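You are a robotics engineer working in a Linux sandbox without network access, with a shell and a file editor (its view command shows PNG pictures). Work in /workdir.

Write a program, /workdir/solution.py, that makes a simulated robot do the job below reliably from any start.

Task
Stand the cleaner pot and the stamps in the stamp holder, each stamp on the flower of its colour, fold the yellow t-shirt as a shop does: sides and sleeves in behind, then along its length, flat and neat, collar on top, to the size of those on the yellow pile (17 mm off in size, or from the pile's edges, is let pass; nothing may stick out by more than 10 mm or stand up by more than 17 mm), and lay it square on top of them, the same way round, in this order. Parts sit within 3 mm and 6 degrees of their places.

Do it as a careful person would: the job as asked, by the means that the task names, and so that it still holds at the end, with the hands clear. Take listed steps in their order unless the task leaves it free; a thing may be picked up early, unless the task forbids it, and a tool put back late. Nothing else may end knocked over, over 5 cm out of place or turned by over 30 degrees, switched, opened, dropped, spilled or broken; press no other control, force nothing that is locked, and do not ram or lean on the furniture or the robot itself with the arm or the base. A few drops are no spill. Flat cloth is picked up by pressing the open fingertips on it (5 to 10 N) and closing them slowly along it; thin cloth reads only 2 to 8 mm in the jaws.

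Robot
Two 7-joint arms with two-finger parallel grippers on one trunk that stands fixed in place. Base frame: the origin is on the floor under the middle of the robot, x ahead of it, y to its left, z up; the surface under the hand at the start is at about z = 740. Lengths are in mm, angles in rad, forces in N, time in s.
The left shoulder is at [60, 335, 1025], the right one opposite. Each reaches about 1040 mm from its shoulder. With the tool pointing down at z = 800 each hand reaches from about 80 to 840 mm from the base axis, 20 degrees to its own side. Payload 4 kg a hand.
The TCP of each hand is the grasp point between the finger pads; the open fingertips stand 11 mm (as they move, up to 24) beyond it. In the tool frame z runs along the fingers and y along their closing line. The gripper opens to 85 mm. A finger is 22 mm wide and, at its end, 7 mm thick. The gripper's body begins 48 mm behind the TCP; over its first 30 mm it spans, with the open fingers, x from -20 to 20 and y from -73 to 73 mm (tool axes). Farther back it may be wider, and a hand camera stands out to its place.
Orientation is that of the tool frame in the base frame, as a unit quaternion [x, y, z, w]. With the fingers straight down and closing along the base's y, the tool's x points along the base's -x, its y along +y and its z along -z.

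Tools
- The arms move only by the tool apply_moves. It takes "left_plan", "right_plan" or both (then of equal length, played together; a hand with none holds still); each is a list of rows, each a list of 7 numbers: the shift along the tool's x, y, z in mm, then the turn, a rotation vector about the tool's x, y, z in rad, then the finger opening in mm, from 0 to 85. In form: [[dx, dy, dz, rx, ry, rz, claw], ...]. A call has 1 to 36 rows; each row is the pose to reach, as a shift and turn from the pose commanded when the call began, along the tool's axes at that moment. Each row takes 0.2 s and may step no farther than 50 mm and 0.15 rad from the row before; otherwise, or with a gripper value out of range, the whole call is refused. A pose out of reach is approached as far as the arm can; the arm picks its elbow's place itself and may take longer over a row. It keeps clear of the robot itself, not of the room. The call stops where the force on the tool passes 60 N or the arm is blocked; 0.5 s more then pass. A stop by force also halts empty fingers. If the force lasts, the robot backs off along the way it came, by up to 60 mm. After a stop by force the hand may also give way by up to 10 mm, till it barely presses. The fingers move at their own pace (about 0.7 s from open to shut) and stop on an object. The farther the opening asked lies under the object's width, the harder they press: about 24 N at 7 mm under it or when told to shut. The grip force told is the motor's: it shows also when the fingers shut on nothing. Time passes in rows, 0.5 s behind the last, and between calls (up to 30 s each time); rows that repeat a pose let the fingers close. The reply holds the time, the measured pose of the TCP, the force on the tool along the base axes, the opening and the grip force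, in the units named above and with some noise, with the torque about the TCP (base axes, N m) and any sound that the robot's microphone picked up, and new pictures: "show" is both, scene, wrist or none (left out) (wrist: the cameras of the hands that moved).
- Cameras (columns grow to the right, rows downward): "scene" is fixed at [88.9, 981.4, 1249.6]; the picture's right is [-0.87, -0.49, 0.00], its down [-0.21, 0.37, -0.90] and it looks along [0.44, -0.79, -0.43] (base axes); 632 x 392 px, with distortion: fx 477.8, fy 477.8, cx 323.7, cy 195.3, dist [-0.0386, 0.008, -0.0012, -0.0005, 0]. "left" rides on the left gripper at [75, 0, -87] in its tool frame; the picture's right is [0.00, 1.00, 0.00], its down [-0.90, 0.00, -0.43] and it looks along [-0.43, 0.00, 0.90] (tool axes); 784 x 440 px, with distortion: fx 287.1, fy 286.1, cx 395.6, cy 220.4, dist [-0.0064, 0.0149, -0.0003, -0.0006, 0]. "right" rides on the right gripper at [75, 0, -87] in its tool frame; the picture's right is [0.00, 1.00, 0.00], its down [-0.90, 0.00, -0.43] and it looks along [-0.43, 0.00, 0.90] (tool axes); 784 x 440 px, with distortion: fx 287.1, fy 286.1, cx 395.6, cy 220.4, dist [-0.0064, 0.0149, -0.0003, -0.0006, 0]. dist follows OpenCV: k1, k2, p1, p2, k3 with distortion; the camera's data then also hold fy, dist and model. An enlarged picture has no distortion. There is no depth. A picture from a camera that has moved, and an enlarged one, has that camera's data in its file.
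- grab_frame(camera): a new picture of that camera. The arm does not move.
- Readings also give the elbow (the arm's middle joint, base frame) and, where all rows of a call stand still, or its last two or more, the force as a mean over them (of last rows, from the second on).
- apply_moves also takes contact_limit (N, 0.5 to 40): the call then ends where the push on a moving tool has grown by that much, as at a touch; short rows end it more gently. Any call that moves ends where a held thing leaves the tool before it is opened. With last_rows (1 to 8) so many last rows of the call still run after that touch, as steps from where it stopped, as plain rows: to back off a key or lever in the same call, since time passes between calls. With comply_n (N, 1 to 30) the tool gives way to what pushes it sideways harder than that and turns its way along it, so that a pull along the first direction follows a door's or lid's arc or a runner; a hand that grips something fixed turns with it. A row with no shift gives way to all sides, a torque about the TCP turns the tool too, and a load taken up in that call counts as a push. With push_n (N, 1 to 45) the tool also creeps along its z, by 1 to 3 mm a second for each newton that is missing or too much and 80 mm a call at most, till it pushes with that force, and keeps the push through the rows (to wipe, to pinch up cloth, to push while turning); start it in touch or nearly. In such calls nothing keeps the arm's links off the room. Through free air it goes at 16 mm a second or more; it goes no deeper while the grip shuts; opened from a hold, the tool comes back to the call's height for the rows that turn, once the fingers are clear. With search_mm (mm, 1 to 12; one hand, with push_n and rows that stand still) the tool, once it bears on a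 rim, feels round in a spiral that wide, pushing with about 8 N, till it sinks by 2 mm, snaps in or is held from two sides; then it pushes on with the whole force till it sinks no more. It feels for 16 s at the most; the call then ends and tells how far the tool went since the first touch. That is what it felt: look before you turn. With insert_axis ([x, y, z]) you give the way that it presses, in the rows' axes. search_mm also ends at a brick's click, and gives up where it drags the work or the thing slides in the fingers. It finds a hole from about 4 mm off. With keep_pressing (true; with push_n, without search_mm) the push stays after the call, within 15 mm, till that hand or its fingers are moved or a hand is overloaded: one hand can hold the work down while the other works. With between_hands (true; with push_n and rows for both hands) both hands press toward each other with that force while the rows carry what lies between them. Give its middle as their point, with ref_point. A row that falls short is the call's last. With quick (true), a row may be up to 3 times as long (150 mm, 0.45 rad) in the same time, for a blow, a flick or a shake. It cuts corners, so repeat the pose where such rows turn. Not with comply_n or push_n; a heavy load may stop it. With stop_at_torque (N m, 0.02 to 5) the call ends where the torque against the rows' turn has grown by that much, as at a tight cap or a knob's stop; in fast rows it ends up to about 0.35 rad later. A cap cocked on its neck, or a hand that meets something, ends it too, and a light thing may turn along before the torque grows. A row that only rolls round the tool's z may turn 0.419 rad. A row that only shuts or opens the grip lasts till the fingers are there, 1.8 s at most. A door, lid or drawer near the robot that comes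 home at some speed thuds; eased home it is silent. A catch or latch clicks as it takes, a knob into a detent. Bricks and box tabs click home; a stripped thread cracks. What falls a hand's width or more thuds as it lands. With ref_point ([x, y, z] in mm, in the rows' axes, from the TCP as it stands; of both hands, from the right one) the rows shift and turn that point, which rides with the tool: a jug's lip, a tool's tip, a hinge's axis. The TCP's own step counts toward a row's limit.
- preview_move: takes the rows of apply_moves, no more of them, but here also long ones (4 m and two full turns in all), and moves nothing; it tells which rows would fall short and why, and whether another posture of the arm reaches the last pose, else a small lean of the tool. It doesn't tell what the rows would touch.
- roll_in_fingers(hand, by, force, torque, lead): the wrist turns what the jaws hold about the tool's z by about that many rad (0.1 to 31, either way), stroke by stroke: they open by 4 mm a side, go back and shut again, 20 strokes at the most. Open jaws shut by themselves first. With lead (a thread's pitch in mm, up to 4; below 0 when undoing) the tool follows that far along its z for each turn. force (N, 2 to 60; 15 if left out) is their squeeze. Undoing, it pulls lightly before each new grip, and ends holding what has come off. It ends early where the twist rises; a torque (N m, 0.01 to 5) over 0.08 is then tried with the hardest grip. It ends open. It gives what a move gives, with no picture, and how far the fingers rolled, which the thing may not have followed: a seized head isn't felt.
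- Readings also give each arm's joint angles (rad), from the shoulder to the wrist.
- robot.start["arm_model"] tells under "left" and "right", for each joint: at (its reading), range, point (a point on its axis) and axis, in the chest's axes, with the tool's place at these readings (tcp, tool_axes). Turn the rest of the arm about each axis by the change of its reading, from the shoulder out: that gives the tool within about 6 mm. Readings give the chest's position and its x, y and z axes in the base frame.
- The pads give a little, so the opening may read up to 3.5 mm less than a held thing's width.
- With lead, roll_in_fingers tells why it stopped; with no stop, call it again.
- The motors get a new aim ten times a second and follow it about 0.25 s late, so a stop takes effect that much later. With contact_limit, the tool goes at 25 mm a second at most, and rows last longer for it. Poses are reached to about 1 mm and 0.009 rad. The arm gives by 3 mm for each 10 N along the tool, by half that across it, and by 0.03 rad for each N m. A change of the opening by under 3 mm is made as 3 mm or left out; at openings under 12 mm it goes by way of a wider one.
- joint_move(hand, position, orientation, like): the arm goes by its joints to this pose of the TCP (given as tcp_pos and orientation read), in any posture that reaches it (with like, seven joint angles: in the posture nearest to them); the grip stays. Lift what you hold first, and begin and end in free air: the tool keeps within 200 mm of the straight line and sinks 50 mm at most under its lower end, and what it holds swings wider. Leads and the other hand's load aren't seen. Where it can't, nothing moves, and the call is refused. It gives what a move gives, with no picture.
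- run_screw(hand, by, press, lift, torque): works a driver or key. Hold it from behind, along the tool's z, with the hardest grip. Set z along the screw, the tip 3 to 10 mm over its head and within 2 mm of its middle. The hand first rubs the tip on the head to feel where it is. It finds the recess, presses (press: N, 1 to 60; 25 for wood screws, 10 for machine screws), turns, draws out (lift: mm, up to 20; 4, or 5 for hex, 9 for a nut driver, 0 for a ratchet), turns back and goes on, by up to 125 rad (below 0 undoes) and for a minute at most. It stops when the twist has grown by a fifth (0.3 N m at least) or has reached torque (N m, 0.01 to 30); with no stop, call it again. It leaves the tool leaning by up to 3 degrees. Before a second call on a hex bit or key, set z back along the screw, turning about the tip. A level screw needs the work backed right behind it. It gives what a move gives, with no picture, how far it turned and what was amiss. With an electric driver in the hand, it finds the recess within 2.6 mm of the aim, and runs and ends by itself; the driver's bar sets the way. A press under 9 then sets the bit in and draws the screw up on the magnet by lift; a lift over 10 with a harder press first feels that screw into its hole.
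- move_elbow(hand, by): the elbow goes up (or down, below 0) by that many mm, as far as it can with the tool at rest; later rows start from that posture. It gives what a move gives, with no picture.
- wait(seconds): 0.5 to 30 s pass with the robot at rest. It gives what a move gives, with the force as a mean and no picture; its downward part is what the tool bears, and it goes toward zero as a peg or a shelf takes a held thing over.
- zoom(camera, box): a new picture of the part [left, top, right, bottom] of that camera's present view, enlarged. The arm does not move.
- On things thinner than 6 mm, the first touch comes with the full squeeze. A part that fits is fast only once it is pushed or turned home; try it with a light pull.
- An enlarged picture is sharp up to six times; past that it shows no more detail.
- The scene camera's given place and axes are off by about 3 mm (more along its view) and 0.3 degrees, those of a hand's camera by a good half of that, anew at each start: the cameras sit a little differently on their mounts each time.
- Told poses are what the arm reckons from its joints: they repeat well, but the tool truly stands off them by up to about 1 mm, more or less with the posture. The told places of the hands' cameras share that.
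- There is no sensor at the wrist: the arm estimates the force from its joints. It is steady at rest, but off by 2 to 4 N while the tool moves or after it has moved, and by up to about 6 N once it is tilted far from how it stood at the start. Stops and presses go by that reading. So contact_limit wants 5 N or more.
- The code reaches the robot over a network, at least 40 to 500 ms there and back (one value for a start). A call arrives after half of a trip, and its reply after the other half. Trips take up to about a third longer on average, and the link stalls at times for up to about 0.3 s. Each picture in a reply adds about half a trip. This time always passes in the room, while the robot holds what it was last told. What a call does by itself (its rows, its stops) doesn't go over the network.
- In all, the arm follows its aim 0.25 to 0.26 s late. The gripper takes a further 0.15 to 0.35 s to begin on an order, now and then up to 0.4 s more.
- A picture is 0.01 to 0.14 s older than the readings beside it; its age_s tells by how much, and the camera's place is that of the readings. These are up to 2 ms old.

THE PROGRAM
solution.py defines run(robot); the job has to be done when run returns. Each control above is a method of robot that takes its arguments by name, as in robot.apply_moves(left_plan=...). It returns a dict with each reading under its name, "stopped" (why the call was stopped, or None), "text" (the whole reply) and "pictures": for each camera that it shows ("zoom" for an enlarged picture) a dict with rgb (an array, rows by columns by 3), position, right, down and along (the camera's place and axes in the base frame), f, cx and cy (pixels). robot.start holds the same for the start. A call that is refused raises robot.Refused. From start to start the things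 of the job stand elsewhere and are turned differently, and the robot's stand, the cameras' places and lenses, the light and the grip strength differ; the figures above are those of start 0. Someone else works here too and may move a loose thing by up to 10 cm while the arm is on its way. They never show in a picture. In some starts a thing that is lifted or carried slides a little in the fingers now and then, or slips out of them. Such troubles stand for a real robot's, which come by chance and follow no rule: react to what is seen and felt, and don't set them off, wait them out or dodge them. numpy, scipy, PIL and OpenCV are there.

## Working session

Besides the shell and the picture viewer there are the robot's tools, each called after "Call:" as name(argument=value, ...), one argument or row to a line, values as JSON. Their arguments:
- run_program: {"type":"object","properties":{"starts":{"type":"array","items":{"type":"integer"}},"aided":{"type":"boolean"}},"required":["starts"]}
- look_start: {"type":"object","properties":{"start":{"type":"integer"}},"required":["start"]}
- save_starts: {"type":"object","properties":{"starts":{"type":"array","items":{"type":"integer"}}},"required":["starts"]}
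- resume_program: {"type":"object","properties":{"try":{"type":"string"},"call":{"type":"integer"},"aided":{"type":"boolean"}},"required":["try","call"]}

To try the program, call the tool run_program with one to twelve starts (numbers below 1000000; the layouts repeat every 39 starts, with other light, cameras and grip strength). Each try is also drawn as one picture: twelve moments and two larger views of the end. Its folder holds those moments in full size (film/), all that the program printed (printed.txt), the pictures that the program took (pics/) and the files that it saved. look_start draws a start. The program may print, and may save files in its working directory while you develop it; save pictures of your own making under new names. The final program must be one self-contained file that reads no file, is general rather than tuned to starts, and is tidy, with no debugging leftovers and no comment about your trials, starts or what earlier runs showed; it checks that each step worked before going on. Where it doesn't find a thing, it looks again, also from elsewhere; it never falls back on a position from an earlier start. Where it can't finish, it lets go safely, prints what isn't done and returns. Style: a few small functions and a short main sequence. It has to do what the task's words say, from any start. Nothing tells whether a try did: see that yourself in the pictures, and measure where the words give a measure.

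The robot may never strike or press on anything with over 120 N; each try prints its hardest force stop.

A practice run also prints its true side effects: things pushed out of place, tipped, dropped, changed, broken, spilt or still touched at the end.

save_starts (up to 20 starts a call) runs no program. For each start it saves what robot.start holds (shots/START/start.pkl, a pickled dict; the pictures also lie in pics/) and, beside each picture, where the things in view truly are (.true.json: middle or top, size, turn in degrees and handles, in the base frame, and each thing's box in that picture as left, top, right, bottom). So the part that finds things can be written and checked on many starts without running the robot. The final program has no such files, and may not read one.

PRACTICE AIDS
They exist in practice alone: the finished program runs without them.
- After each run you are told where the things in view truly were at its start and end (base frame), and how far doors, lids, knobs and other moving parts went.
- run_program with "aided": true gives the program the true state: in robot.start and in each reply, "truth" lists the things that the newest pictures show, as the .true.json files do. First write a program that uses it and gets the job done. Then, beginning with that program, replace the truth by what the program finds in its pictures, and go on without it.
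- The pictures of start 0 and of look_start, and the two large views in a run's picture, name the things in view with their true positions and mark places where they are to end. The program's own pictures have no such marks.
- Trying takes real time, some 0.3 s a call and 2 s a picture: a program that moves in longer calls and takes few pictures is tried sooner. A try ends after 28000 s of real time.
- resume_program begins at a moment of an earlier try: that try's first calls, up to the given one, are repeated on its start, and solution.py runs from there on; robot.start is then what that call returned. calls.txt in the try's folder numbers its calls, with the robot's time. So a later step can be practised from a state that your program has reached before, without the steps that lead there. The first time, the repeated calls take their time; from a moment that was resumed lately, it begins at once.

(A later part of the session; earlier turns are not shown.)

Call:
run_program(
  starts=[2000,2001,2002,2003,2004,2005,2006,2007,2008,2009,2010,2012],
)

```text
start 2000: the program ran to its end; ended at 523 s after 247 calls; force stops 0; side effects: none; picture: runs/033_start2000/film.png
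truly, at the start (base frame, mm): red fabric stamp middle [349.0, 375.0, 764.0], turned -81.0 degrees; blue fabric stamp middle [471.0, 157.0, 764.0], turned -85.0 degrees; green fabric stamp middle [455.0, 217.0, 764.0], turned -21.0 degrees; purple fabric stamp middle [525.0, 432.0, 764.0], turned -116.0 degrees; pink fabric stamp middle [360.0, 231.0, 764.0], turned -72.0 degrees; orange fabric stamp middle [427.0, 297.0, 764.0], turned -138.0 degrees; cleaner pot middle [694.0, -467.0, 769.0], turned 31.0 degrees; yellow t-shirt middle [576.0, -99.0, 742.0], its own corners (two of the hem, then the upper outer ends) [[321.0, 29.0, 742.0], [373.0, -300.0, 742.0], [729.0, -330.0, 743.0], [650.0, 168.0, 743.0]], the middle of its top edge [776.0, -67.0, 742.0], 100% lying open; stamp holder middle [621.0, 300.0, 751.0], turned -90.0 degrees
truly, at the end (base frame, mm): red fabric stamp middle [554.0, 359.0, 777.0], turned -90.0 degrees; blue fabric stamp middle [554.0, 301.0, 777.0], turned -90.0 degrees; green fabric stamp middle [553.0, 242.0, 777.0], turned -90.0 degrees; purple fabric stamp middle [620.0, 359.0, 777.0], turned -90.0 degrees; pink fabric stamp middle [620.0, 301.0, 777.0], turned -90.0 degrees; orange fabric stamp middle [619.0, 242.0, 777.0], turned -90.0 degrees; cleaner pot middle [681.0, 300.0, 782.0], turned 133.0 degrees; yellow t-shirt middle [500.0, -543.0, 792.0], its own corners (two of the hem, then the upper outer ends) [[601.0, -529.0, 788.0], [558.0, -594.0, 791.0], [550.0, -524.0, 788.0], [528.0, -598.0, 795.0]], the middle of its top edge [609.0, -587.0, 782.0], 30% lying open; folded yellow t-shirt middle [499.0, -545.0, 771.0], turned -112.0 degrees; folded yellow t-shirt middle [493.0, -548.0, 750.0], turned -115.0 degrees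; stamp holder middle [619.0, 300.0, 751.0], turned -90.0 degrees
Done.

start 2001: the program ran to its end; ended at 530 s after 252 calls; force stops 0; side effects: none; picture: runs/033_start2001/film.png
truly, at the start (base frame, mm): red fabric stamp middle [464.0, 371.0, 764.0], turned -66.0 degrees; blue fabric stamp middle [610.0, 96.0, 764.0], turned -108.0 degrees; green fabric stamp middle [456.0, 277.0, 764.0], turned 168.0 degrees; purple fabric stamp middle [538.0, 344.0, 764.0], turned -127.0 degrees; pink fabric stamp middle [545.0, 129.0, 764.0], turned 82.0 degrees; orange fabric stamp middle [472.0, 121.0, 764.0], turned -124.0 degrees; cleaner pot middle [908.0, -477.0, 769.0], turned -176.0 degrees; yellow t-shirt middle [676.0, -149.0, 742.0], its own corners (two of the hem, then the upper outer ends) [[421.0, -21.0, 742.0], [473.0, -350.0, 742.0], [829.0, -381.0, 743.0], [750.0, 118.0, 743.0]], the middle of its top edge [876.0, -117.0, 742.0], 100% lying open; stamp holder middle [721.0, 250.0, 751.0], turned -90.0 degrees
truly, at the end (base frame, mm): red fabric stamp middle [655.0, 309.0, 777.0], turned -89.0 degrees; blue fabric stamp middle [656.0, 251.0, 777.0], turned -90.0 degrees; green fabric stamp middle [656.0, 193.0, 777.0], turned 90.0 degrees; purple fabric stamp middle [721.0, 308.0, 777.0], turned -90.0 degrees; pink fabric stamp middle [721.0, 250.0, 777.0], turned 90.0 degrees; orange fabric stamp middle [721.0, 192.0, 777.0], turned -90.0 degrees; cleaner pot middle [782.0, 250.0, 782.0], turned -101.0 degrees; yellow t-shirt middle [604.0, -566.0, 791.0], its own corners (two of the hem, then the upper outer ends) [[662.0, -495.0, 788.0], [688.0, -585.0, 790.0], [611.0, -548.0, 786.0], [668.0, -580.0, 795.0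]], the middle of its top edge [722.0, -519.0, 783.0], 32% lying open; folded yellow t-shirt middle [614.0, -572.0, 750.0], turned -71.0 degrees
Done.

start 2002: the program ran to its end; ended at 505 s after 263 calls; force stops 0; side effects: none; picture: runs/033_start2002/film.png
truly, at the start (base frame, mm): red fabric stamp middle [514.0, 565.0, 764.0], turned 35.0 degrees; blue fabric stamp middle [439.0, 225.0, 764.0], turned -91.0 degrees; green fabric stamp middle [397.0, 399.0, 764.0], turned 159.0 degrees; purple fabric stamp middle [423.0, 475.0, 764.0], turned -53.0 degrees; pink fabric stamp middle [421.0, 320.0, 764.0], turned -67.0 degrees; orange fabric stamp middle [504.0, 429.0, 764.0], turned -95.0 degrees; cleaner pot middle [876.0, -381.0, 769.0], turned 89.0 degrees; yellow t-shirt middle [626.0, 1.0, 742.0], its own corners (two of the hem, then the upper outer ends) [[371.0, 129.0, 742.0], [423.0, -200.0, 742.0], [779.0, -231.0, 743.0], [700.0, 268.0, 743.0]], the middle of its top edge [826.0, 33.0, 742.0], 100% lying open; stamp holder middle [671.0, 400.0, 751.0], turned -90.0 degrees; leaflet middle [911.0, 333.0, 873.0], turned -90.0 degrees; folded yellow t-shirt middle [629.0, -352.0, 771.0], turned -103.0 degrees; folded yellow t-shirt middle [625.0, -362.0, 750.0], turned -106.0 degrees
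truly, at the end (base frame, mm): red fabric stamp middle [606.0, 458.0, 777.0], turned 90.0 degrees; blue fabric stamp middle [605.0, 401.0, 777.0], turned -90.0 degrees; green fabric stamp middle [605.0, 343.0, 777.0], turned 90.0 degrees; purple fabric stamp middle [672.0, 457.0, 777.0], turned -90.0 degrees; pink fabric stamp middle [671.0, 400.0, 777.0], turned -90.0 degrees; orange fabric stamp middle [671.0, 341.0, 777.0], turned -90.0 degrees; cleaner pot middle [733.0, 400.0, 782.0], turned -136.0 degrees; yellow t-shirt middle [622.0, -353.0, 792.0], its own corners (two of the hem, then the upper outer ends) [[711.0, -337.0, 788.0], [691.0, -399.0, 792.0], [640.0, -312.0, 790.0], [655.0, -409.0, 795.0]], the middle of its top edge [732.0, -396.0, 783.0], 27% lying open; folded yellow t-shirt middle [629.0, -352.0, 771.0], turned -103.0 degrees; folded yellow t-shirt middle [625.0, -362.0, 750.0], turned -106.0 degrees; stamp holder middle [671.0, 400.0, 751.0], turned -90.0 degrees
Done.

start 2003: the program ran to its end; ended at 481 s after 262 calls; force stops 0; side effects: none; picture: runs/033_start2003/film.png
truly, at the start (base frame, mm): red fabric stamp middle [415.0, 442.0, 764.0], turned -93.0 degrees; blue fabric stamp middle [608.0, 207.0, 764.0], turned -110.0 degrees; green fabric stamp middle [535.0, 271.0, 764.0], turned -53.0 degrees; purple fabric stamp middle [591.0, 502.0, 764.0], turned -129.0 degrees; pink fabric stamp middle [551.0, 169.0, 764.0], turned -83.0 degrees; orange fabric stamp middle [443.0, 301.0, 764.0], turned -123.0 degrees; cleaner pot middle [736.0, -465.0, 769.0], turned 116.0 degrees; yellow t-shirt middle [626.0, -49.0, 742.0], its own corners (two of the hem, then the upper outer ends) [[371.0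, 79.0, 742.0], [423.0, -250.0, 742.0], [779.0, -281.0, 743.0], [700.0, 218.0, 743.0]], the middle of its top edge [826.0, -17.0, 742.0], 100% lying open; stamp holder middle [671.0, 350.0, 751.0], turned -90.0 degrees; folded yellow t-shirt middle [534.0, -474.0, 771.0], turned -83.0 degrees; folded yellow t-shirt middle [536.0, -478.0, 750.0], turned -86.0 degrees
truly, at the end (base frame, mm): red fabric stamp middle [604.0, 407.0, 777.0], turned -90.0 degrees; blue fabric stamp middle [605.0, 349.0, 777.0], turned -90.0 degrees; green fabric stamp middle [604.0, 291.0, 777.0], turned -90.0 degrees; purple fabric stamp middle [670.0, 407.0, 777.0], turned -90.0 degrees; pink fabric stamp middle [671.0, 349.0, 777.0], turned -90.0 degrees; orange fabric stamp middle [670.0, 291.0, 777.0], turned -90.0 degrees; cleaner pot middle [732.0, 348.0, 782.0], turned -152.0 degrees; yellow t-shirt middle [533.0, -481.0, 792.0], its own corners (two of the hem, then the upper outer ends) [[605.0, -432.0, 789.0], [609.0, -504.0, 791.0], [544.0, -439.0, 789.0], [585.0, -520.0, 796.0]], the middle of its top edge [653.0, -470.0, 784.0], 29% lying open; folded yellow t-shirt middle [534.0, -474.0, 771.0], turned -83.0 degrees; folded yellow t-shirt middle [536.0, -478.0, 750.0], turned -86.0 degrees; stamp holder middle [670.0, 349.0, 751.0], turned -90.0 degrees
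Done.

start 2004: the program ran to its end; ended at 515 s after 247 calls; force stops 0; side effects: none; picture: runs/033_start2004/film.png
truly, at the start (base frame, mm): red fabric stamp middle [444.0, 487.0, 764.0], turned -73.0 degrees; blue fabric stamp middle [589.0, 193.0, 764.0], turned -150.0 degrees; green fabric stamp middle [424.0, 372.0, 764.0], turned -23.0 degrees; purple fabric stamp middle [493.0, 422.0, 764.0], turned -113.0 degrees; pink fabric stamp middle [394.0, 288.0, 764.0], turned -69.0 degrees; orange fabric stamp middle [498.0, 335.0, 764.0], turned -117.0 degrees; cleaner pot middle [727.0, -384.0, 769.0], turned 20.0 degrees; yellow t-shirt middle [626.0, -49.0, 742.0], its own corners (two of the hem, then the upper outer ends) [[371.0, 79.0, 742.0], [423.0, -250.0, 742.0], [779.0, -280.0, 743.0], [700.0, 218.0, 743.0]], the middle of its top edge [826.0, -17.0, 742.0], 100% lying open; stamp holder middle [671.0, 350.0, 751.0], turned -90.0 degrees; folded yellow t-shirt middle [530.0, -450.0, 771.0], turned -96.0 degrees; folded yellow t-shirt middle [527.0, -463.0, 750.0], turned -98.0 degrees
truly, at the end (base frame, mm): red fabric stamp middle [605.0, 409.0, 777.0], turned -90.0 degrees; blue fabric stamp middle [606.0, 351.0, 777.0], turned -90.0 degrees; green fabric stamp middle [605.0, 292.0, 777.0], turned -90.0 degrees; purple fabric stamp middle [672.0, 409.0, 777.0], turned -90.0 degrees; pink fabric stamp middle [671.0, 351.0, 777.0], turned -90.0 degrees; orange fabric stamp middle [671.0, 292.0, 777.0], turned -90.0 degrees; cleaner pot middle [733.0, 351.0, 782.0], turned 102.0 degrees; yellow t-shirt middle [527.0, -455.0, 792.0], its own corners (two of the hem, then the upper outer ends) [[619.0, -428.0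, 789.0], [608.0, -496.0, 792.0], [523.0, -424.0, 786.0], [564.0, -508.0, 795.0]], the middle of its top edge [644.0, -478.0, 782.0], 29% lying open; folded yellow t-shirt middle [530.0, -450.0, 771.0], turned -96.0 degrees; folded yellow t-shirt middle [527.0, -463.0, 750.0], turned -98.0 degrees; stamp holder middle [671.0, 350.0, 751.0], turned -90.0 degrees
Done.

start 2005: the program ran to its end; ended at 502 s after 248 calls; force stops 0; side effects: none; picture: runs/033_start2005/film.png
truly, at the start (base frame, mm): red fabric stamp middle [379.0, 442.0, 764.0], turned -121.0 degrees; blue fabric stamp middle [528.0, 156.0, 764.0], turned -112.0 degrees; green fabric stamp middle [354.0, 324.0, 764.0], turned -50.0 degrees; purple fabric stamp middle [554.0, 431.0, 764.0], turned -99.0 degrees; pink fabric stamp middle [436.0, 240.0, 764.0], turned -96.0 degrees; orange fabric stamp middle [486.0, 366.0, 764.0], turned -117.0 degrees; cleaner pot middle [597.0, -353.0, 769.0], turned 53.0 degrees; yellow t-shirt middle [576.0, -99.0, 742.0], its own corners (two of the hem, then the upper outer ends) [[321.0, 29.0, 742.0], [373.0, -300.0, 742.0], [729.0, -330.0, 743.0], [650.0, 168.0, 743.0]], the middle of its top edge [776.0, -67.0, 742.0], 100% lying open; stamp holder middle [621.0, 300.0, 751.0], turned -90.0 degrees
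truly, at the end (base frame, mm): red fabric stamp middle [555.0, 358.0, 777.0], turned -90.0 degrees; blue fabric stamp middle [556.0, 300.0, 777.0], turned -90.0 degrees; green fabric stamp middle [556.0, 242.0, 777.0], turned -90.0 degrees; purple fabric stamp middle [622.0, 358.0, 777.0], turned -90.0 degrees; pink fabric stamp middle [621.0, 300.0, 777.0], turned -90.0 degrees; orange fabric stamp middle [622.0, 241.0, 777.0], turned -90.0 degrees; cleaner pot middle [683.0, 300.0, 782.0], turned 146.0 degrees; yellow t-shirt middle [490.0, -558.0, 793.0], its own corners (two of the hem, then the upper outer ends) [[565.0, -499.0, 788.0], [571.0, -570.0, 793.0], [493.0, -530.0, 788.0], [551.0, -580.0, 797.0]], the middle of its top edge [604.0, -529.0, 782.0], 30% lying open; folded yellow t-shirt middle [489.0, -556.0, 771.0], turned -75.0 degrees; folded yellow t-shirt middle [491.0, -559.0, 750.0], turned -77.0 degrees; stamp holder middle [621.0, 300.0, 751.0], turned -90.0 degrees
Done.

start 2006: the program ran to its end; ended at 492 s after 256 calls; force stops 0; side effects: none; picture: runs/033_start2006/film.png
truly, at the start (base frame, mm): red fabric stamp middle [468.0, 467.0, 764.0], turned 100.0 degrees; blue fabric stamp middle [408.0, 139.0, 764.0], turned -78.0 degrees; green fabric stamp middle [488.0, 201.0, 764.0], turned -80.0 degrees; purple fabric stamp middle [441.0, 398.0, 764.0], turned -72.0 degrees; pink fabric stamp middle [372.0, 222.0, 764.0], turned -92.0 degrees; orange fabric stamp middle [440.0, 314.0, 764.0], turned 96.0 degrees; cleaner pot middle [787.0, -431.0, 769.0], turned -119.0 degrees; yellow t-shirt middle [576.0, -99.0, 742.0], its own corners (two of the hem, then the upper outer ends) [[321.0,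 29.0, 742.0], [373.0, -300.0, 742.0], [729.0, -330.0, 743.0], [650.0, 168.0, 743.0]], the middle of its top edge [776.0, -67.0, 742.0], 100% lying open; stamp holder middle [621.0, 300.0, 751.0], turned -90.0 degrees
truly, at the end (base frame, mm): red fabric stamp middle [555.0, 358.0, 777.0], turned 90.0 degrees; blue fabric stamp middle [556.0, 300.0, 777.0], turned -90.0 degrees; green fabric stamp middle [556.0, 243.0, 777.0], turned -90.0 degrees; purple fabric stamp middle [622.0, 358.0, 777.0], turned -90.0 degrees; pink fabric stamp middle [622.0, 300.0, 777.0], turned -90.0 degrees; orange fabric stamp middle [622.0, 243.0, 777.0], turned 90.0 degrees; cleaner pot middle [684.0, 299.0, 782.0], turned -56.0 degrees; yellow t-shirt middle [466.0, 44.0, 752.0], its own corners (two of the hem, then the upper outer ends) [[427.0, 125.0, 747.0], [501.0, 125.0, 748.0], [433.0, 72.0, 745.0], [508.0, 90.0, 753.0]], the middle of its top edge [468.0, 154.0, 742.0], 28% lying open; folded yellow t-shirt middle [519.0, -502.0, 771.0], turned -98.0 degrees; folded yellow t-shirt middle [516.0, -516.0, 750.0], turned -100.0 degrees; stamp holder middle [621.0, 300.0, 751.0], turned -90.0 degrees
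Not done: lay it on the pile, check the stamp holder (the t-shirt does not lie square on the pile)

start 2007: the program ran to its end; ended at 489 s after 247 calls; force stops 0; side effects: none; picture: runs/033_start2007/film.png
truly, at the start (base frame, mm): red fabric stamp middle [503.0, 541.0, 764.0], turned -95.0 degrees; blue fabric stamp middle [629.0, 238.0, 764.0], turned 128.0 degrees; green fabric stamp middle [539.0, 335.0, 764.0], turned -84.0 degrees; purple fabric stamp middle [582.0, 519.0, 764.0], turned -68.0 degrees; pink fabric stamp middle [475.0, 227.0, 764.0], turned -52.0 degrees; orange fabric stamp middle [524.0, 400.0, 764.0], turned 150.0 degrees; cleaner pot middle [912.0, -284.0, 769.0], turned 169.0 degrees; yellow t-shirt middle [676.0, 1.0, 742.0], its own corners (two of the hem, then the upper outer ends) [[421.0, 129.0, 742.0], [473.0, -200.0, 742.0], [829.0, -231.0, 743.0], [750.0, 268.0, 743.0]], the middle of its top edge [876.0, 33.0, 742.0], 100% lying open; stamp holder middle [721.0, 400.0, 751.0], turned -90.0 degrees; folded yellow t-shirt middle [591.0, -323.0, 771.0], turned -75.0 degrees; folded yellow t-shirt middle [593.0, -326.0, 750.0], turned -78.0 degrees
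truly, at the end (base frame, mm): red fabric stamp middle [654.0, 458.0, 777.0], turned -91.0 degrees; blue fabric stamp middle [654.0, 400.0, 777.0], turned 90.0 degrees; green fabric stamp middle [654.0, 343.0, 777.0], turned -90.0 degrees; purple fabric stamp middle [721.0, 458.0, 777.0], turned -90.0 degrees; pink fabric stamp middle [720.0, 400.0, 777.0], turned -90.0 degrees; orange fabric stamp middle [720.0, 341.0, 777.0], turned 90.0 degrees; cleaner pot middle [782.0, 399.0, 782.0], turned -63.0 degrees; yellow t-shirt middle [584.0, -321.0, 792.0], its own corners (two of the hem, then the upper outer ends) [[655.0, -262.0, 789.0], [666.0, -328.0, 791.0], [586.0, -285.0, 789.0], [639.0, -344.0, 797.0]], the middle of its top edge [697.0, -290.0, 783.0], 29% lying open; folded yellow t-shirt middle [591.0, -323.0, 771.0], turned -75.0 degrees; folded yellow t-shirt middle [593.0, -326.0, 750.0], turned -78.0 degrees; stamp holder middle [720.0, 400.0, 751.0], turned -90.0 degrees
Done.

start 2008: the program ran to its end; ended at 604 s after 340 calls; force stops 0; side effects: none; picture: runs/033_start2008/film.png
truly, at the start (base frame, mm): red fabric stamp middle [480.0, 456.0, 764.0], turned -60.0 degrees; blue fabric stamp middle [502.0, 191.0, 764.0], turned -145.0 degrees; green fabric stamp middle [566.0, 284.0, 764.0], turned -26.0 degrees; purple fabric stamp middle [567.0, 485.0, 764.0], turned -77.0 degrees; pink fabric stamp middle [483.0, 341.0, 764.0], turned -52.0 degrees; orange fabric stamp middle [584.0, 402.0, 764.0], turned -110.0 degrees; cleaner pot middle [785.0, -429.0, 769.0], turned -164.0 degrees; yellow t-shirt middle [676.0, -49.0, 742.0], its own corners (two of the hem, then the upper outer ends) [[421.0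, 79.0, 742.0], [473.0, -250.0, 742.0], [829.0, -281.0, 743.0], [750.0, 218.0, 743.0]], the middle of its top edge [876.0, -17.0, 742.0], 100% lying open; folded yellow t-shirt middle [586.0, -415.0, 771.0], turned -92.0 degrees; folded yellow t-shirt middle [585.0, -425.0, 750.0], turned -94.0 degrees; stamp holder middle [721.0, 350.0, 751.0], turned -90.0 degrees
truly, at the end (base frame, mm): red fabric stamp middle [653.0, 407.0, 777.0], turned -90.0 degrees; blue fabric stamp middle [654.0, 350.0, 777.0], turned -90.0 degrees; green fabric stamp middle [654.0, 291.0, 777.0], turned -90.0 degrees; purple fabric stamp middle [720.0, 407.0, 777.0], turned -90.0 degrees; pink fabric stamp middle [720.0, 350.0, 777.0], turned -90.0 degrees; orange fabric stamp middle [720.0, 291.0, 777.0], turned -90.0 degrees; cleaner pot middle [781.0, 350.0, 782.0], turned -99.0 degrees; yellow t-shirt middle [579.0, -409.0, 792.0], its own corners (two of the hem, then the upper outer ends) [[668.0, -374.0, 789.0], [659.0, -441.0, 790.0], [616.0, -369.0, 789.0], [618.0, -455.0, 796.0]], the middle of its top edge [695.0, -426.0, 783.0], 29% lying open; folded yellow t-shirt middle [586.0, -415.0, 771.0], turned -92.0 degrees; folded yellow t-shirt middle [585.0, -425.0, 750.0], turned -94.0 degrees
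Done.

start 2009: the program ran to its end; ended at 589 s after 268 calls; force stops 0; side effects: none; picture: runs/033_start2009/film.png
truly, at the start (base frame, mm): red fabric stamp middle [457.0, 510.0, 764.0], turned -141.0 degrees; blue fabric stamp middle [563.0, 290.0, 764.0], turned -78.0 degrees; green fabric stamp middle [493.0, 409.0, 764.0], turned -57.0 degrees; purple fabric stamp middle [535.0, 491.0, 764.0], turned -151.0 degrees; pink fabric stamp middle [458.0, 195.0, 764.0], turned -103.0 degrees; orange fabric stamp middle [499.0, 294.0, 764.0], turned -106.0 degrees; cleaner pot middle [795.0, -388.0, 769.0], turned 89.0 degrees; yellow t-shirt middle [676.0, 1.0, 742.0], its own corners (two of the hem, then the upper outer ends) [[421.0, 129.0, 742.0], [473.0, -200.0, 742.0], [829.0, -231.0, 743.0], [750.0, 268.0, 743.0]], the middle of its top edge [876.0, 33.0, 742.0], 100% lying open; stamp holder middle [721.0, 400.0, 751.0], turned -90.0 degrees
truly, at the end (base frame, mm): red fabric stamp middle [655.0, 458.0, 777.0], turned -90.0 degrees; blue fabric stamp middle [655.0, 400.0, 777.0], turned -90.0 degrees; green fabric stamp middle [656.0, 341.0, 777.0], turned -90.0 degrees; purple fabric stamp middle [722.0, 459.0, 777.0], turned -90.0 degrees; pink fabric stamp middle [721.0, 399.0, 777.0], turned -90.0 degrees; orange fabric stamp middle [722.0, 341.0, 777.0], turned -90.0 degrees; cleaner pot middle [782.0, 400.0, 782.0], turned 100.0 degrees; yellow t-shirt middle [606.0, -396.0, 792.0], its own corners (two of the hem, then the upper outer ends) [[696.0, -354.0, 787.0], [689.0, -428.0, 790.0], [634.0, -363.0, 790.0], [652.0, -438.0, 795.0]], the middle of its top edge [719.0, -388.0, 783.0], 29% lying open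; folded yellow t-shirt middle [613.0, -392.0, 771.0], turned -87.0 degrees; folded yellow t-shirt middle [613.0, -399.0, 750.0], turned -90.0 degrees; stamp holder middle [721.0, 400.0, 751.0], turned -90.0 degrees
Done.

start 2010: the program ran to its end; ended at 506 s after 247 calls; force stops 0; side effects: none; picture: runs/033_start2010/film.png
truly, at the start (base frame, mm): red fabric stamp middle [379.0, 431.0, 764.0], turned -86.0 degrees; blue fabric stamp middle [489.0, 151.0, 764.0], turned -91.0 degrees; green fabric stamp middle [439.0, 242.0, 764.0], turned 1.0 degrees; purple fabric stamp middle [419.0, 367.0, 764.0], turned -94.0 degrees; pink fabric stamp middle [355.0, 181.0, 764.0], turned -80.0 degrees; orange fabric stamp middle [360.0, 274.0, 764.0], turned -126.0 degrees; cleaner pot middle [895.0, -405.0, 769.0], turned 41.0 degrees; yellow t-shirt middle [576.0, -99.0, 742.0], its own corners (two of the hem, then the upper outer ends) [[321.0, 29.0, 742.0], [373.0, -300.0, 742.0], [729.0, -330.0, 743.0], [650.0, 168.0, 743.0]], the middle of its top edge [776.0, -67.0, 742.0], 100% lying open; stamp holder middle [621.0, 300.0, 751.0], turned -90.0 degrees; leaflet middle [901.0, 348.0, 873.0], turned -92.0 degrees
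truly, at the end (base frame, mm): red fabric stamp middle [555.0, 358.0, 777.0], turned -90.0 degrees; blue fabric stamp middle [555.0, 301.0, 777.0], turned -90.0 degrees; green fabric stamp middle [555.0, 241.0, 777.0], turned 90.0 degrees; purple fabric stamp middle [621.0, 359.0, 777.0], turned -90.0 degrees; pink fabric stamp middle [622.0, 300.0, 777.0], turned -90.0 degrees; orange fabric stamp middle [621.0, 243.0, 777.0], turned -90.0 degrees; cleaner pot middle [682.0, 300.0, 782.0], turned -166.0 degrees; yellow t-shirt middle [513.0, -499.0, 792.0], its own corners (two of the hem, then the upper outer ends) [[603.0, -491.0, 790.0], [580.0, -544.0, 791.0], [536.0, -474.0, 795.0], [556.0, -548.0, 796.0]], the middle of its top edge [633.0, -533.0, 783.0], 30% lying open; folded yellow t-shirt middle [519.0, -497.0, 771.0], turned -103.0 degrees; folded yellow t-shirt middle [515.0, -508.0, 750.0], turned -105.0 degrees; stamp holder middle [620.0, 300.0, 751.0], turned -90.0 degrees
Done.

start 2012: the program ran to its end; ended at 447 s after 242 calls; force stops 0; side effects: none; picture: runs/033_start2012/film.png
truly, at the start (base frame, mm): red fabric stamp middle [536.0, 365.0, 764.0], turned -82.0 degrees; blue fabric stamp middle [565.0, 87.0, 764.0], turned -121.0 degrees; green fabric stamp middle [599.0, 184.0, 764.0], turned -78.0 degrees; purple fabric stamp middle [540.0, 254.0, 764.0], turned -110.0 degrees; pink fabric stamp middle [502.0, 136.0, 764.0], turned -56.0 degrees; orange fabric stamp middle [620.0, 302.0, 764.0], turned -112.0 degrees; cleaner pot middle [769.0, -400.0, 769.0], turned -130.0 degrees; yellow t-shirt middle [726.0, -149.0, 742.0], its own corners (two of the hem, then the upper outer ends) [[471.0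, -21.0, 742.0], [523.0, -350.0, 742.0], [879.0, -380.0, 743.0], [800.0, 118.0, 743.0]], the middle of its top edge [926.0, -117.0, 742.0], 100% lying open; stamp holder middle [771.0, 250.0, 751.0], turned -90.0 degrees
truly, at the end (base frame, mm): red fabric stamp middle [706.0, 307.0, 777.0], turned -90.0 degrees; blue fabric stamp middle [706.0, 250.0, 777.0], turned -90.0 degrees; green fabric stamp middle [705.0, 193.0, 777.0], turned -90.0 degrees; purple fabric stamp middle [772.0, 307.0, 777.0], turned -90.0 degrees; pink fabric stamp middle [771.0, 251.0, 777.0], turned -90.0 degrees; orange fabric stamp middle [772.0, 192.0, 777.0], turned -91.0 degrees; cleaner pot middle [833.0, 250.0, 782.0], turned -66.0 degrees; yellow t-shirt middle [638.0, -577.0, 793.0], its own corners (two of the hem, then the upper outer ends) [[702.0, -507.0, 785.0], [723.0, -580.0, 790.0], [633.0, -547.0, 789.0], [693.0, -611.0, 795.0]], the middle of its top edge [740.0, -541.0, 783.0], 28% lying open; folded yellow t-shirt middle [672.0, -574.0, 771.0], turned -73.0 degrees; folded yellow t-shirt middle [667.0, -575.0, 750.0], turned -77.0 degrees
Done.
```

```bash
cd /workdir; ls runs | tail -15; wc -l dev/*.py solution.py | tail -40; cat dev/task2.py
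```

```text
032_start1005
032_start1019
032_start1049
033_start2000
033_start2001
033_start2002
033_start2003
033_start2004
033_start2005
033_start2006
033_start2007
033_start2008
033_start2009
033_start2010
033_start2012
    10 dev/lg.py
   279 dev/lib.py
   177 dev/lib_old.py
    14 dev/light.py
    67 dev/mock.py
    20 dev/op3.py
     9 dev/op4.py
    20 dev/piles.py
    14 dev/pk.py
    15 dev/pk2.py
    13 dev/plan0.py
    14 dev/reg.py
    27 dev/regress.py
    79 dev/s1.py
    76 dev/s2.py
    17 dev/sheet.py
    19 dev/show.py
    13 dev/sk.py
    13 dev/slid.py
    32 dev/st.py
     1 dev/start7.py
     7 dev/sub.py
    29 dev/t1.py
    11 dev/t2.py
    18 dev/t3.py
    14 dev/t4.py
    10 dev/t5.py
    37 dev/t6.py
    20 dev/t7.py
    20 dev/t8.py
    18 dev/tags.py
   282 dev/task1.py
   353 dev/task2.py
    13 dev/top.py
    30 dev/tv.py
     1 dev/var.py
   365 dev/vis.py
   138 dev/wrap.py
  1279 solution.py
  4551 total


# ---------------------------------------------------------------- folding the t-shirt

FIRST_FOLD = 99  # from the t-shirt's middle line
WIDTH, LENGTH = 186, 220  # of the folded t-shirt


def find_pile(rig):
    for distance in (360, 420, 300):
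        rough = rig.search(["right"], spot_pile, "yellow pile", (540, 400, 540))
        pile = fit_pile(rig.view("right", rough(), distance), rough)
        if pile:
            return pile
    raise Undone("the yellow pile cannot be made out")


def find_shirt(rig):
    """The place of the spread t-shirt: the middle of its hem, heading for the collar."""
    for hand in ("right", "left", "right"):
        rough = rig.search([hand], fit_shirt, "t-shirt", (600, 20, 600))
        shirt = fit_shirt(rig.view(hand, rough(-15), 600), rough)
        if shirt:
            return shirt.moved(SHIRT[0, 0])
    raise Undone("the t-shirt does not lie spread out")


def measure(rig, hand, place, length, across, pile, height=6):
    """Looks down on the cloth that runs ahead from a place."""
    middle = place.moved(length / 2, np.mean(across), height)
    cam = rig.view(hand, middle(), 1.35 * np.ptp(across) + 30)
    return Cloth(cloth_points(Plan(cam, middle, (length / 2 + 50, np.ptp(across) / 2 + 30), 1), pile), place)


def follow(rig, path):
    return rig.go({h: [poses[h] for poses in path] for h in path[0]})


def pinch(rig, grips, inward=None, least=1.5, force=7, over=8):
    """Presses the open fingertips on the cloth and closes them; with inward, the inner finger stays put. Lets go of a poor hold."""
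    rig.travel(**{h: rig.arms[h].eased(backed(p, 80)) for h, p in grips.items()})
    if rig.go({h: [backed(p, over + by) for by in (30, 10, 0)] for h, p in grips.items()}):
        plans, rows = {}, int(max(p[6] for p in grips.values()) / 4)
        for h, p in grips.items():
            sweep = np.sign(rig.in_tool(h, inward[h])[1]) * np.linalg.norm(inward[h]) if inward else 0
            closing = [(p[6] - w, w if w >= 12 else 0) for w in p[6] * np.r_[1 - steps(rows), 0, 0]]
            plans[h + "_plan"] = [[0, sweep * shut / 2, 0, 0, 0, 0, float(w)] for shut, w in [(0, p[6])] * (4 + over // 5) + closing]
        rig.claw.update(dict.fromkeys(grips, 0))
        if not rig.play(push_n=force, **plans):
            rig.go({h: [rig.at(h)] * 2 for h in grips})
        if holds(rig, grips, least):
            return True
    let_go(rig, grips, 26)
    return False


def holds(rig, hands, least):
    return all(least <= rig.width(h) < 14 for h in hands)


def let_go(rig, hands, opening=18, wipe=None):
    """Opens the fingers and draws them off the cloth, sideways first by the wipe, which strokes a pinched edge flat."""
    at = {h: raised(rig.at(h), claw=opening) for h in hands}
    off = {h: rig.arms[h].eased(moved(p, wipe[h] if wipe else 0)) for h, p in at.items()}
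    rig.go({h: [at[h], backed((at[h] + p) / 2, 1), backed(p, 6), backed(p, 25), rig.arms[h].eased(raised(backed(p, 25), 50))]
            for h, p in off.items()})


def swing(rig, ends, rises, n=14):
    """Takes the hands over an arc to their end poses."""
    starts = {h: rig.at(h) for h in ends}

    def on_arc(h, t):
        a, b = starts[h], ends[h]
        tip = a[:3] + (b - a)[:3] * (1 - np.cos(np.pi * t)) / 2 + rises[h] * np.sin(np.pi * t) * Z
        return np.r_[tip, (a + (b - a) * ease(1.3 * t))[3:6], 0]
    return follow(rig, [{h: rig.arms[h].eased(on_arc(h, t)) for h in ends} for t in steps(n)])


def between(a, b, t):
    return Place(a() + (b() - a()) * t, a.angle + (b.angle - a.angle) * t)


def bar(rig, middle, lean=0, claw=0, way=None):
    """Poses for the hands at the two ends of the t-shirt's length, closing across it."""
    along, tilt = heading(middle.angle), lean * heading(middle.angle + 90)
    right = rig.arms["right"].eased(pose(middle(182), middle.angle + 180, claw, tilt), way)
    ahead = right[3:5] @ along[:2]
    aside = np.clip(ahead, max(ahead - 25, 0), max(ahead - 25, 28)) * along
    return dict(left=rig.arms["left"].eased(pose(middle(-182), middle.angle + 180, claw, tilt + aside), way), right=right)


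def lay_face_down(rig, line, body, strip):
    """Lifts the t-shirt, held along its first fold, till it hangs, and lays it out face down with that side and sleeve on its back."""
    a, b = line.moved(0, 60 * body, 385), strip.moved(214, 275, 385)
    path = [bar(rig, between(a, b, s).moved(0, 60 * body * (ease(t) - 1), 381 * (ease(0.1 + 0.9 * t) - 1)), 35 * s)
            for t, s in zip(steps(26) * 26 / 12, ease(steps(26) * 1.25 - 0.25))]
    touch_down = [(275, 385)] * 3 + [(277, 367), (275, 353), (267, 340), (249, 325), (224, 305)]
    lay_out = [(224 - 295 * t, 305 - 289 * t) for t in steps(12)] + [(-91, 12)]
    follow(rig, path + [bar(rig, strip.moved(214, v, z), 35) for v, z in touch_down + lay_out])
    let_go(rig, HANDS)


def turn_over(rig, strip):
    """Turns the spread t-shirt onto its face, which makes the first side fold."""
    for _ in range(3):
        line = find_shirt(rig).moved(216, FIRST_FOLD)
        if pinch(rig, bar(rig, line, claw=38, way=heading(line.angle))):
            return lay_face_down(rig, line, -1, strip)
    raise Undone("the t-shirt cannot be picked up")


def lay_again(rig, cloth, strip):
    """Takes the t-shirt up by its first fold, so that it hangs out smooth, and lays it out anew."""
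    rear = cloth.corner(-1, -1)[0]
    a, b = (strip(u, cloth.span(1, u)[0] + 12) for u in (rear + 30, rear + 385))
    line = Place((a + b) / 2 + 4 * heading(strip.angle), bearing(b - a))
    if pinch(rig, bar(rig, line, claw=40, way=heading(line.angle)), dict.fromkeys(HANDS, heading(line.angle + 90)), over=14):
        lay_face_down(rig, line.moved(0, 16), 1, strip)


def lies_flat(cloth):
    """Whether the t-shirt lies with one side folded and the other spread out."""
    near, hem, cuff = cloth.corner(-1, -1), cloth.corner(-1, 1), cloth.corner(0.27, 0.96)
    widths = [np.ptp(cloth.span(1, near[0] + u)) for u in (25, 110, 200)]
    return np.abs(np.r_[hem - near - (0, 255), cuff - near - (330, 340)]).max() < 25 and np.ptp(widths) < 14


def is_strip(cloth):
    """Whether the cloth is a straight strip as wide as the shirts on the pile."""
    edges = np.array([cloth.span(1, u) for u in np.linspace(15, cloth.span(0)[1] - 45, 12)])
    return np.abs(edges - np.outer(np.linspace(WIDTH - 6, WIDTH, 12), (-0.5, 0.5))).max() < 9


def fold_side(rig, cloth):
    """Folds the far side and its sleeve over, by the corners of the hem and the cuff."""
    strip, back = cloth.place, -heading(cloth.place.angle + 90)
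    corners = cloth.corner(-1, 1) + (16, -3), cloth.corner(0.27, 0.96) - (2, 9)
    grips, ends, rises = {}, {}, {}
    for h, (u, v), yaw, claw, bend, z in zip(HANDS, corners, (strip.angle + 180, strip.angle + 344), (36, 36), (14, 37), (12, 18)):
        near = cloth.span(1, u)[0]
        grips[h] = rig.arms[h].eased(pose(strip(u, v), yaw, claw), heading(yaw + 180))
        ends[h] = pose(strip(u, 2 * (near + WIDTH) + bend - v + claw / 2 - 18, z), yaw, 0, -40 * back)
        rises[h] = 0.8 * (v - near - WIDTH)
    if not pinch(rig, grips, dict.fromkeys(HANDS, back)):
        return False
    swing(rig, ends, rises)
    let_go(rig, HANDS, wipe=dict(left=12 * back, right=24 * back))
    return True


def fold_sides(rig, strip, pile):
    """Folds both sides and sleeves in behind. Gives the measured strip."""
    turn_over(rig, strip)
    for _ in range(4):
        cloth = measure(rig, "right", strip, 450, (-110, 260), pile)
        if lies_flat(cloth):
            if not fold_side(rig, cloth):
                continue
            cloth = measure(rig, "right", strip, 450, (-125, 125), pile)
            if is_strip(cloth.squared()):
                return cloth.squared()
        lay_again(rig, cloth, strip)
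    raise Undone("the t-shirt's sides are not folded neatly")


def fold_length(rig, cloth, attempt):
    """Folds the collar end over onto the hem, by the edges of the shoulders; each attempt takes a deeper bite."""
    strip, collar, claw = cloth.place, cloth.span(0)[1], 40 + 4 * attempt
    grips, ends, inward = {}, {}, {}
    for h, v, splay, pull in (("right", 75, 0, (32, 5)), ("left", -75, 25, (39, -2))):
        inward[h], across = -heading(strip.angle - splay), heading(strip.angle - splay + 90)
        tip = strip(cloth.span(0, v - 7 * (h == "left"), 4)[1], v, 3) + (8 + 4 * attempt) * inward[h]
        lean = max(0, grips["right"][3]) + 9 if grips else 0
        grips[h] = rig.arms[h].eased(pose(tip, strip.angle + 270 - splay, claw, (4 + 2 * attempt) * inward[h] + lean * across), across)
        u, v = strip.local(tip + claw / 2 * inward[h]) + pull
        lean = max(0, ends["right"][3]) + 16 if ends else 0
        ends[h] = rig.arms[h].eased(pose(strip(2 * (collar - LENGTH) - u, v, 22), strip.angle + 270 + splay, 0, (lean, 5)))
    if not pinch(rig, grips, inward, 2, 10, 15):
        return False
    swing(rig, ends, dict.fromkeys(HANDS, 80), 18)
    let_go(rig, HANDS, 24, dict.fromkeys(HANDS, -20 * heading(strip.angle)))
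    return True


def measure_folded(rig, place, pile):
    return measure(rig, "left", place, LENGTH, (-125, 125), pile, 12).squared()


def fold_in_half(rig, cloth, pile):
    """Gives the folded t-shirt and how far its hem lies from the fold."""
    for attempt in range(4):
        if fold_length(rig, cloth, attempt):
            packet = measure_folded(rig, cloth.place.moved(190, turn=180), pile)
            if packet.span(0)[1] < LENGTH + 40:
                return packet, packet.place.local(cloth.place())[0]
        cloth = measure(rig, "right", cloth.place, 450, (-125, 125), pile).squared()
    raise Undone("the t-shirt cannot be folded along its length")


def fold_shirt(rig, holder, pile):
    """Folds the t-shirt on the free table between the holder and the pile."""
    edge = rig.search(["right"], spot_edge, "table's edge", (540, 400, 540))
    strip = Place((max(480, edge + 122), min(holder(0, -92)[1] - 52, max(pile()[1] + 585, 190)), TABLE), -90)
    return fold_in_half(rig, fold_sides(rig, strip, pile), pile)


# ---------------------------------------------------------------- laying it on the pile

def corner_grip(arm, cloth, hem):
    """A pose for pinching all layers at a side of the collar end; the fingers point inward as far as the arm allows."""
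    packet, side = cloth.place, arm.side
    front, inward = heading(packet.angle), -side * heading(packet.angle + 90)
    u = min(cloth.corner(1, side)[0], hem) - 20
    edge, shoulder = (cloth.span(1, at, 4)[int(side > 0)] for at in (u, hem + 10))
    bite = np.clip(side * (edge - shoulder) + 20, 26, 35)
    tip = packet(u, edge - side * bite, 4)
    return arm.easiest(pose(tip, packet.angle + 180, 2 * bite + 12, roll * inward + lean * front)
                       for limit, roll in ((24, 12), (45, 9), (55, 6)) for lean in TILTS[:2 * limit])


class Hold:
    """The folded t-shirt pinched at both sides of its collar end. Places are those of the middle of its folded edge."""

    def __init__(self, rig, packet, most_lean):
        self.rig, self.arms, self.most_lean = rig, rig.arms, most_lean
        self.leans = {h: rig.at(h)[3:5] @ heading(packet.angle)[:2] for h in HANDS}
        self.grips = {h: packet.local(rig.at(h)[:3]) + (4 - 0.7 * self.leans[h], 3 * arm.side) for h, arm in self.arms.items()}
        self.hang = np.mean([u for u, _ in self.grips.values()])

    def poses(self, place, u, z, slope=0.0):
        """The hands lean with the cloth as far as that keeps the left wrist off the right shoulder; a slanting hand stays higher."""
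        front, left = heading(place.angle), heading(place.angle + 90)
        cos, sin = np.cos(slope), np.sin(slope)
        tips = {h: place(u + (at - self.hang) * cos, v, z + (at - self.hang) * sin) for h, (at, v) in self.grips.items()}
        for more in np.arange(self.most_lean, -13, -2) * sin:
            tilts = {h: (max(12, self.leans[h] * cos) + more) * front - 14 * arm.side * left for h, arm in self.arms.items()}
            poses = {h: arm.eased(pose(tips[h], place.angle + 180, 0, tilts[h])) for h, arm in self.arms.items()}
            if self.arms["left"].wrist(poses["left"])[0] > 175:
                break
        return {h: raised(p, max(np.hypot(*p[3:5]) - 25, 0) / 5 * cos) for h, p in poses.items()}

    def carry(self, source, goal):
        """Lifts the t-shirt till it hangs and, if both pinches hold, takes it over the goal."""
        a, b = source.moved(15, 0, self.hang + 80), goal.moved(-10, 0, self.hang + 45)
        rise = [self.poses(source, 15 + (self.hang - 10) * np.cos(t), 10 + (self.hang + 70) * np.sin(t), t)
                for t in steps(9) * np.pi / 2]
        return (follow(self.rig, rise) and holds(self.rig, HANDS, 5)
                and follow(self.rig, [self.poses(between(a, b, t), 0, 0, np.pi / 2) for t in ease(steps(20))]))

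    def lay(self, place):
        """Lays the hanging t-shirt down from its folded edge on and draws it straight."""
        descent = [self.poses(place, (self.hang - 35) * t - 10, self.hang + 45 - (self.hang + 15) * t, np.pi / 2 * (1 - t))
                   for t in np.r_[0, 0, steps(12)]]
        follow(self.rig, descent + [self.poses(place, self.hang - 45 * (1 - t), 30 - 8 * t) for t in steps(6)])

    def release(self, place, hands):
        down = self.poses(place, self.hang, 14)
        self.rig.go({h: raised(down[h], 11 * np.sin(np.radians(abs(down[h][3:5] @ heading(place.angle)[:2])))) for h in hands}, step=8)
        let_go(self.rig, hands, 30, {h: 14 * self.arms[h].side * heading(place.angle + 90) for h in hands})


def stack(rig, cloth, hem, pile, most_lean):
    """Draws the folded t-shirt onto the pile by its collar end; the right hand goes on alone where the left cannot follow."""
    if not pinch(rig, {h: corner_grip(arm, cloth, hem) for h, arm in rig.arms.items()}, None, 5, 12, 30):
        return False
    hold = Hold(rig, cloth.place, most_lean)
    goals = [pile.moved(-LENGTH / 2 - 4 - 0.67 * short, 3 + 0.74 * short) for short in range(0, 100, 5)]
    goal = next((g for g in goals if np.hypot(*hold.poses(g, hold.hang, 22)["left"][3:5]) < 55), goals[-1])
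    arrived = hold.carry(cloth.place, goal)
    end = goal if arrived else cloth.place
    hold.lay(end)
    if arrived and goal is not goals[0]:
        let_go(rig, ["left"], 26, dict(left=12 * heading(goal.angle + 90)))
        rig.go({"right": hold.poses(goals[0], hold.hang, 24)["right"]}, step=8)
        hold.release(goals[0], ["right"])
    else:
        hold.release(end, HANDS)
    return arrived


def pat(rig, pile):
    """Presses the side folds of the t-shirt on the pile flat with the shut fingers."""
    spots = [rig.arms["right"].eased(pose(pile(u, v, 10), pile.angle + 180, 0)) for v in (61, -65) for u in (70, 32, -6, -44, -80)]
    rig.travel(right=raised(spots[0], 65))
    for p in spots:
        rig.go({"right": [raised(p, 65), raised(p, 28)]})
        rig.go({"right": p}, contact_limit=12)
        rig.go({"right": raised(p, 65)})


def lies_square(rig, pile):
    """Whether the top t-shirt shows its print the same way round as the pile and has its edges at the pile's."""
    cam, top = rig.view("right", pile(), 380, pile.angle + 180), pile.moved(z=22)
    cloth = Cloth(cloth_points(Plan(cam, top, (170, 150), 1)), top)
    score, flower = fit_print(Plan(cam, top.moved(-60), (80, 80), 1), range(-12, 13, 2))
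    edges = np.r_[cloth.span(0), cloth.span(1)] - np.outer(PILE, (-0.5, 0.5)).ravel()
    return score > 0.5 and np.abs(np.r_[edges, top.local(flower()) + (60, 0)]).max() < 17


def slide_nearer(rig, packet, pile):
    """Slides the folded t-shirt toward the pile, under the open fingertips, till both hands can take it without leaning far."""
    by = packet.place()[1] - max(pile()[1] + 190, -85)
    if by < 40:
        return packet
    goal = packet.place.moved(-by)
    drag(rig, "right", rig.arms["right"].eased(pose(packet.place(40, 0, 8), packet.place.angle + 180, 85)), goal() - packet.place(), 7)
    return measure_folded(rig, goal, pile)


def lay_on_pile(rig, packet, hem, pile):
    packet = slide_nearer(rig, packet, pile)
    for most_lean in (28, 20, 10, 0):
        pile = fit_pile(rig.view("right", pile(), 360), pile) or find_pile(rig)
        if stack(rig, packet, hem, pile, most_lean):
            pat(rig, pile)
            if not lies_square(rig, pile):
                raise Undone("the t-shirt does not lie square on the pile")
            return
        packet = measure_folded(rig, packet.place, pile)
    raise Undone("the t-shirt cannot be lifted onto the pile")


# ---------------------------------------------------------------- the job

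def clear_hands(rig):
    """Sets down by touch whatever the hands still hold and takes them out of the way."""
    for hand in HANDS:
        if rig.claw[hand] == 0 and rig.width(hand) > 1.5:
            rig.go({hand: raised(rig.at(hand), TABLE - rig.at(hand)[2])}, step=4, contact_limit=8)
            let_go(rig, [hand], min(rig.width(hand) + 25, 85))
    with suppress(Undone):
        rig.travel()


def run(robot):
    rig, to_do = Rig(robot), ["fill the stamp holder", "fold the t-shirt", "lay it on the pile", "check the stamp holder"]
    try:
        for hand, arm in rig.arms.items():
            rig.jump(hand, arm.parked)
        holder = Holder(rig)
        fill_holder(rig, holder)
        to_do.pop(0)
        pile = find_pile(rig)
        packet, hem = fold_shirt(rig, holder.place, pile)
        to_do.pop(0)
        lay_on_pile(rig, packet, hem, pile)
        to_do.pop(0)
        fill_holder(rig, holder)
        print("Done.")
    except Exception as reason:
        print(f"Not done: {', '.join(to_do)} ({reason})")
    clear_hands(rig)
```

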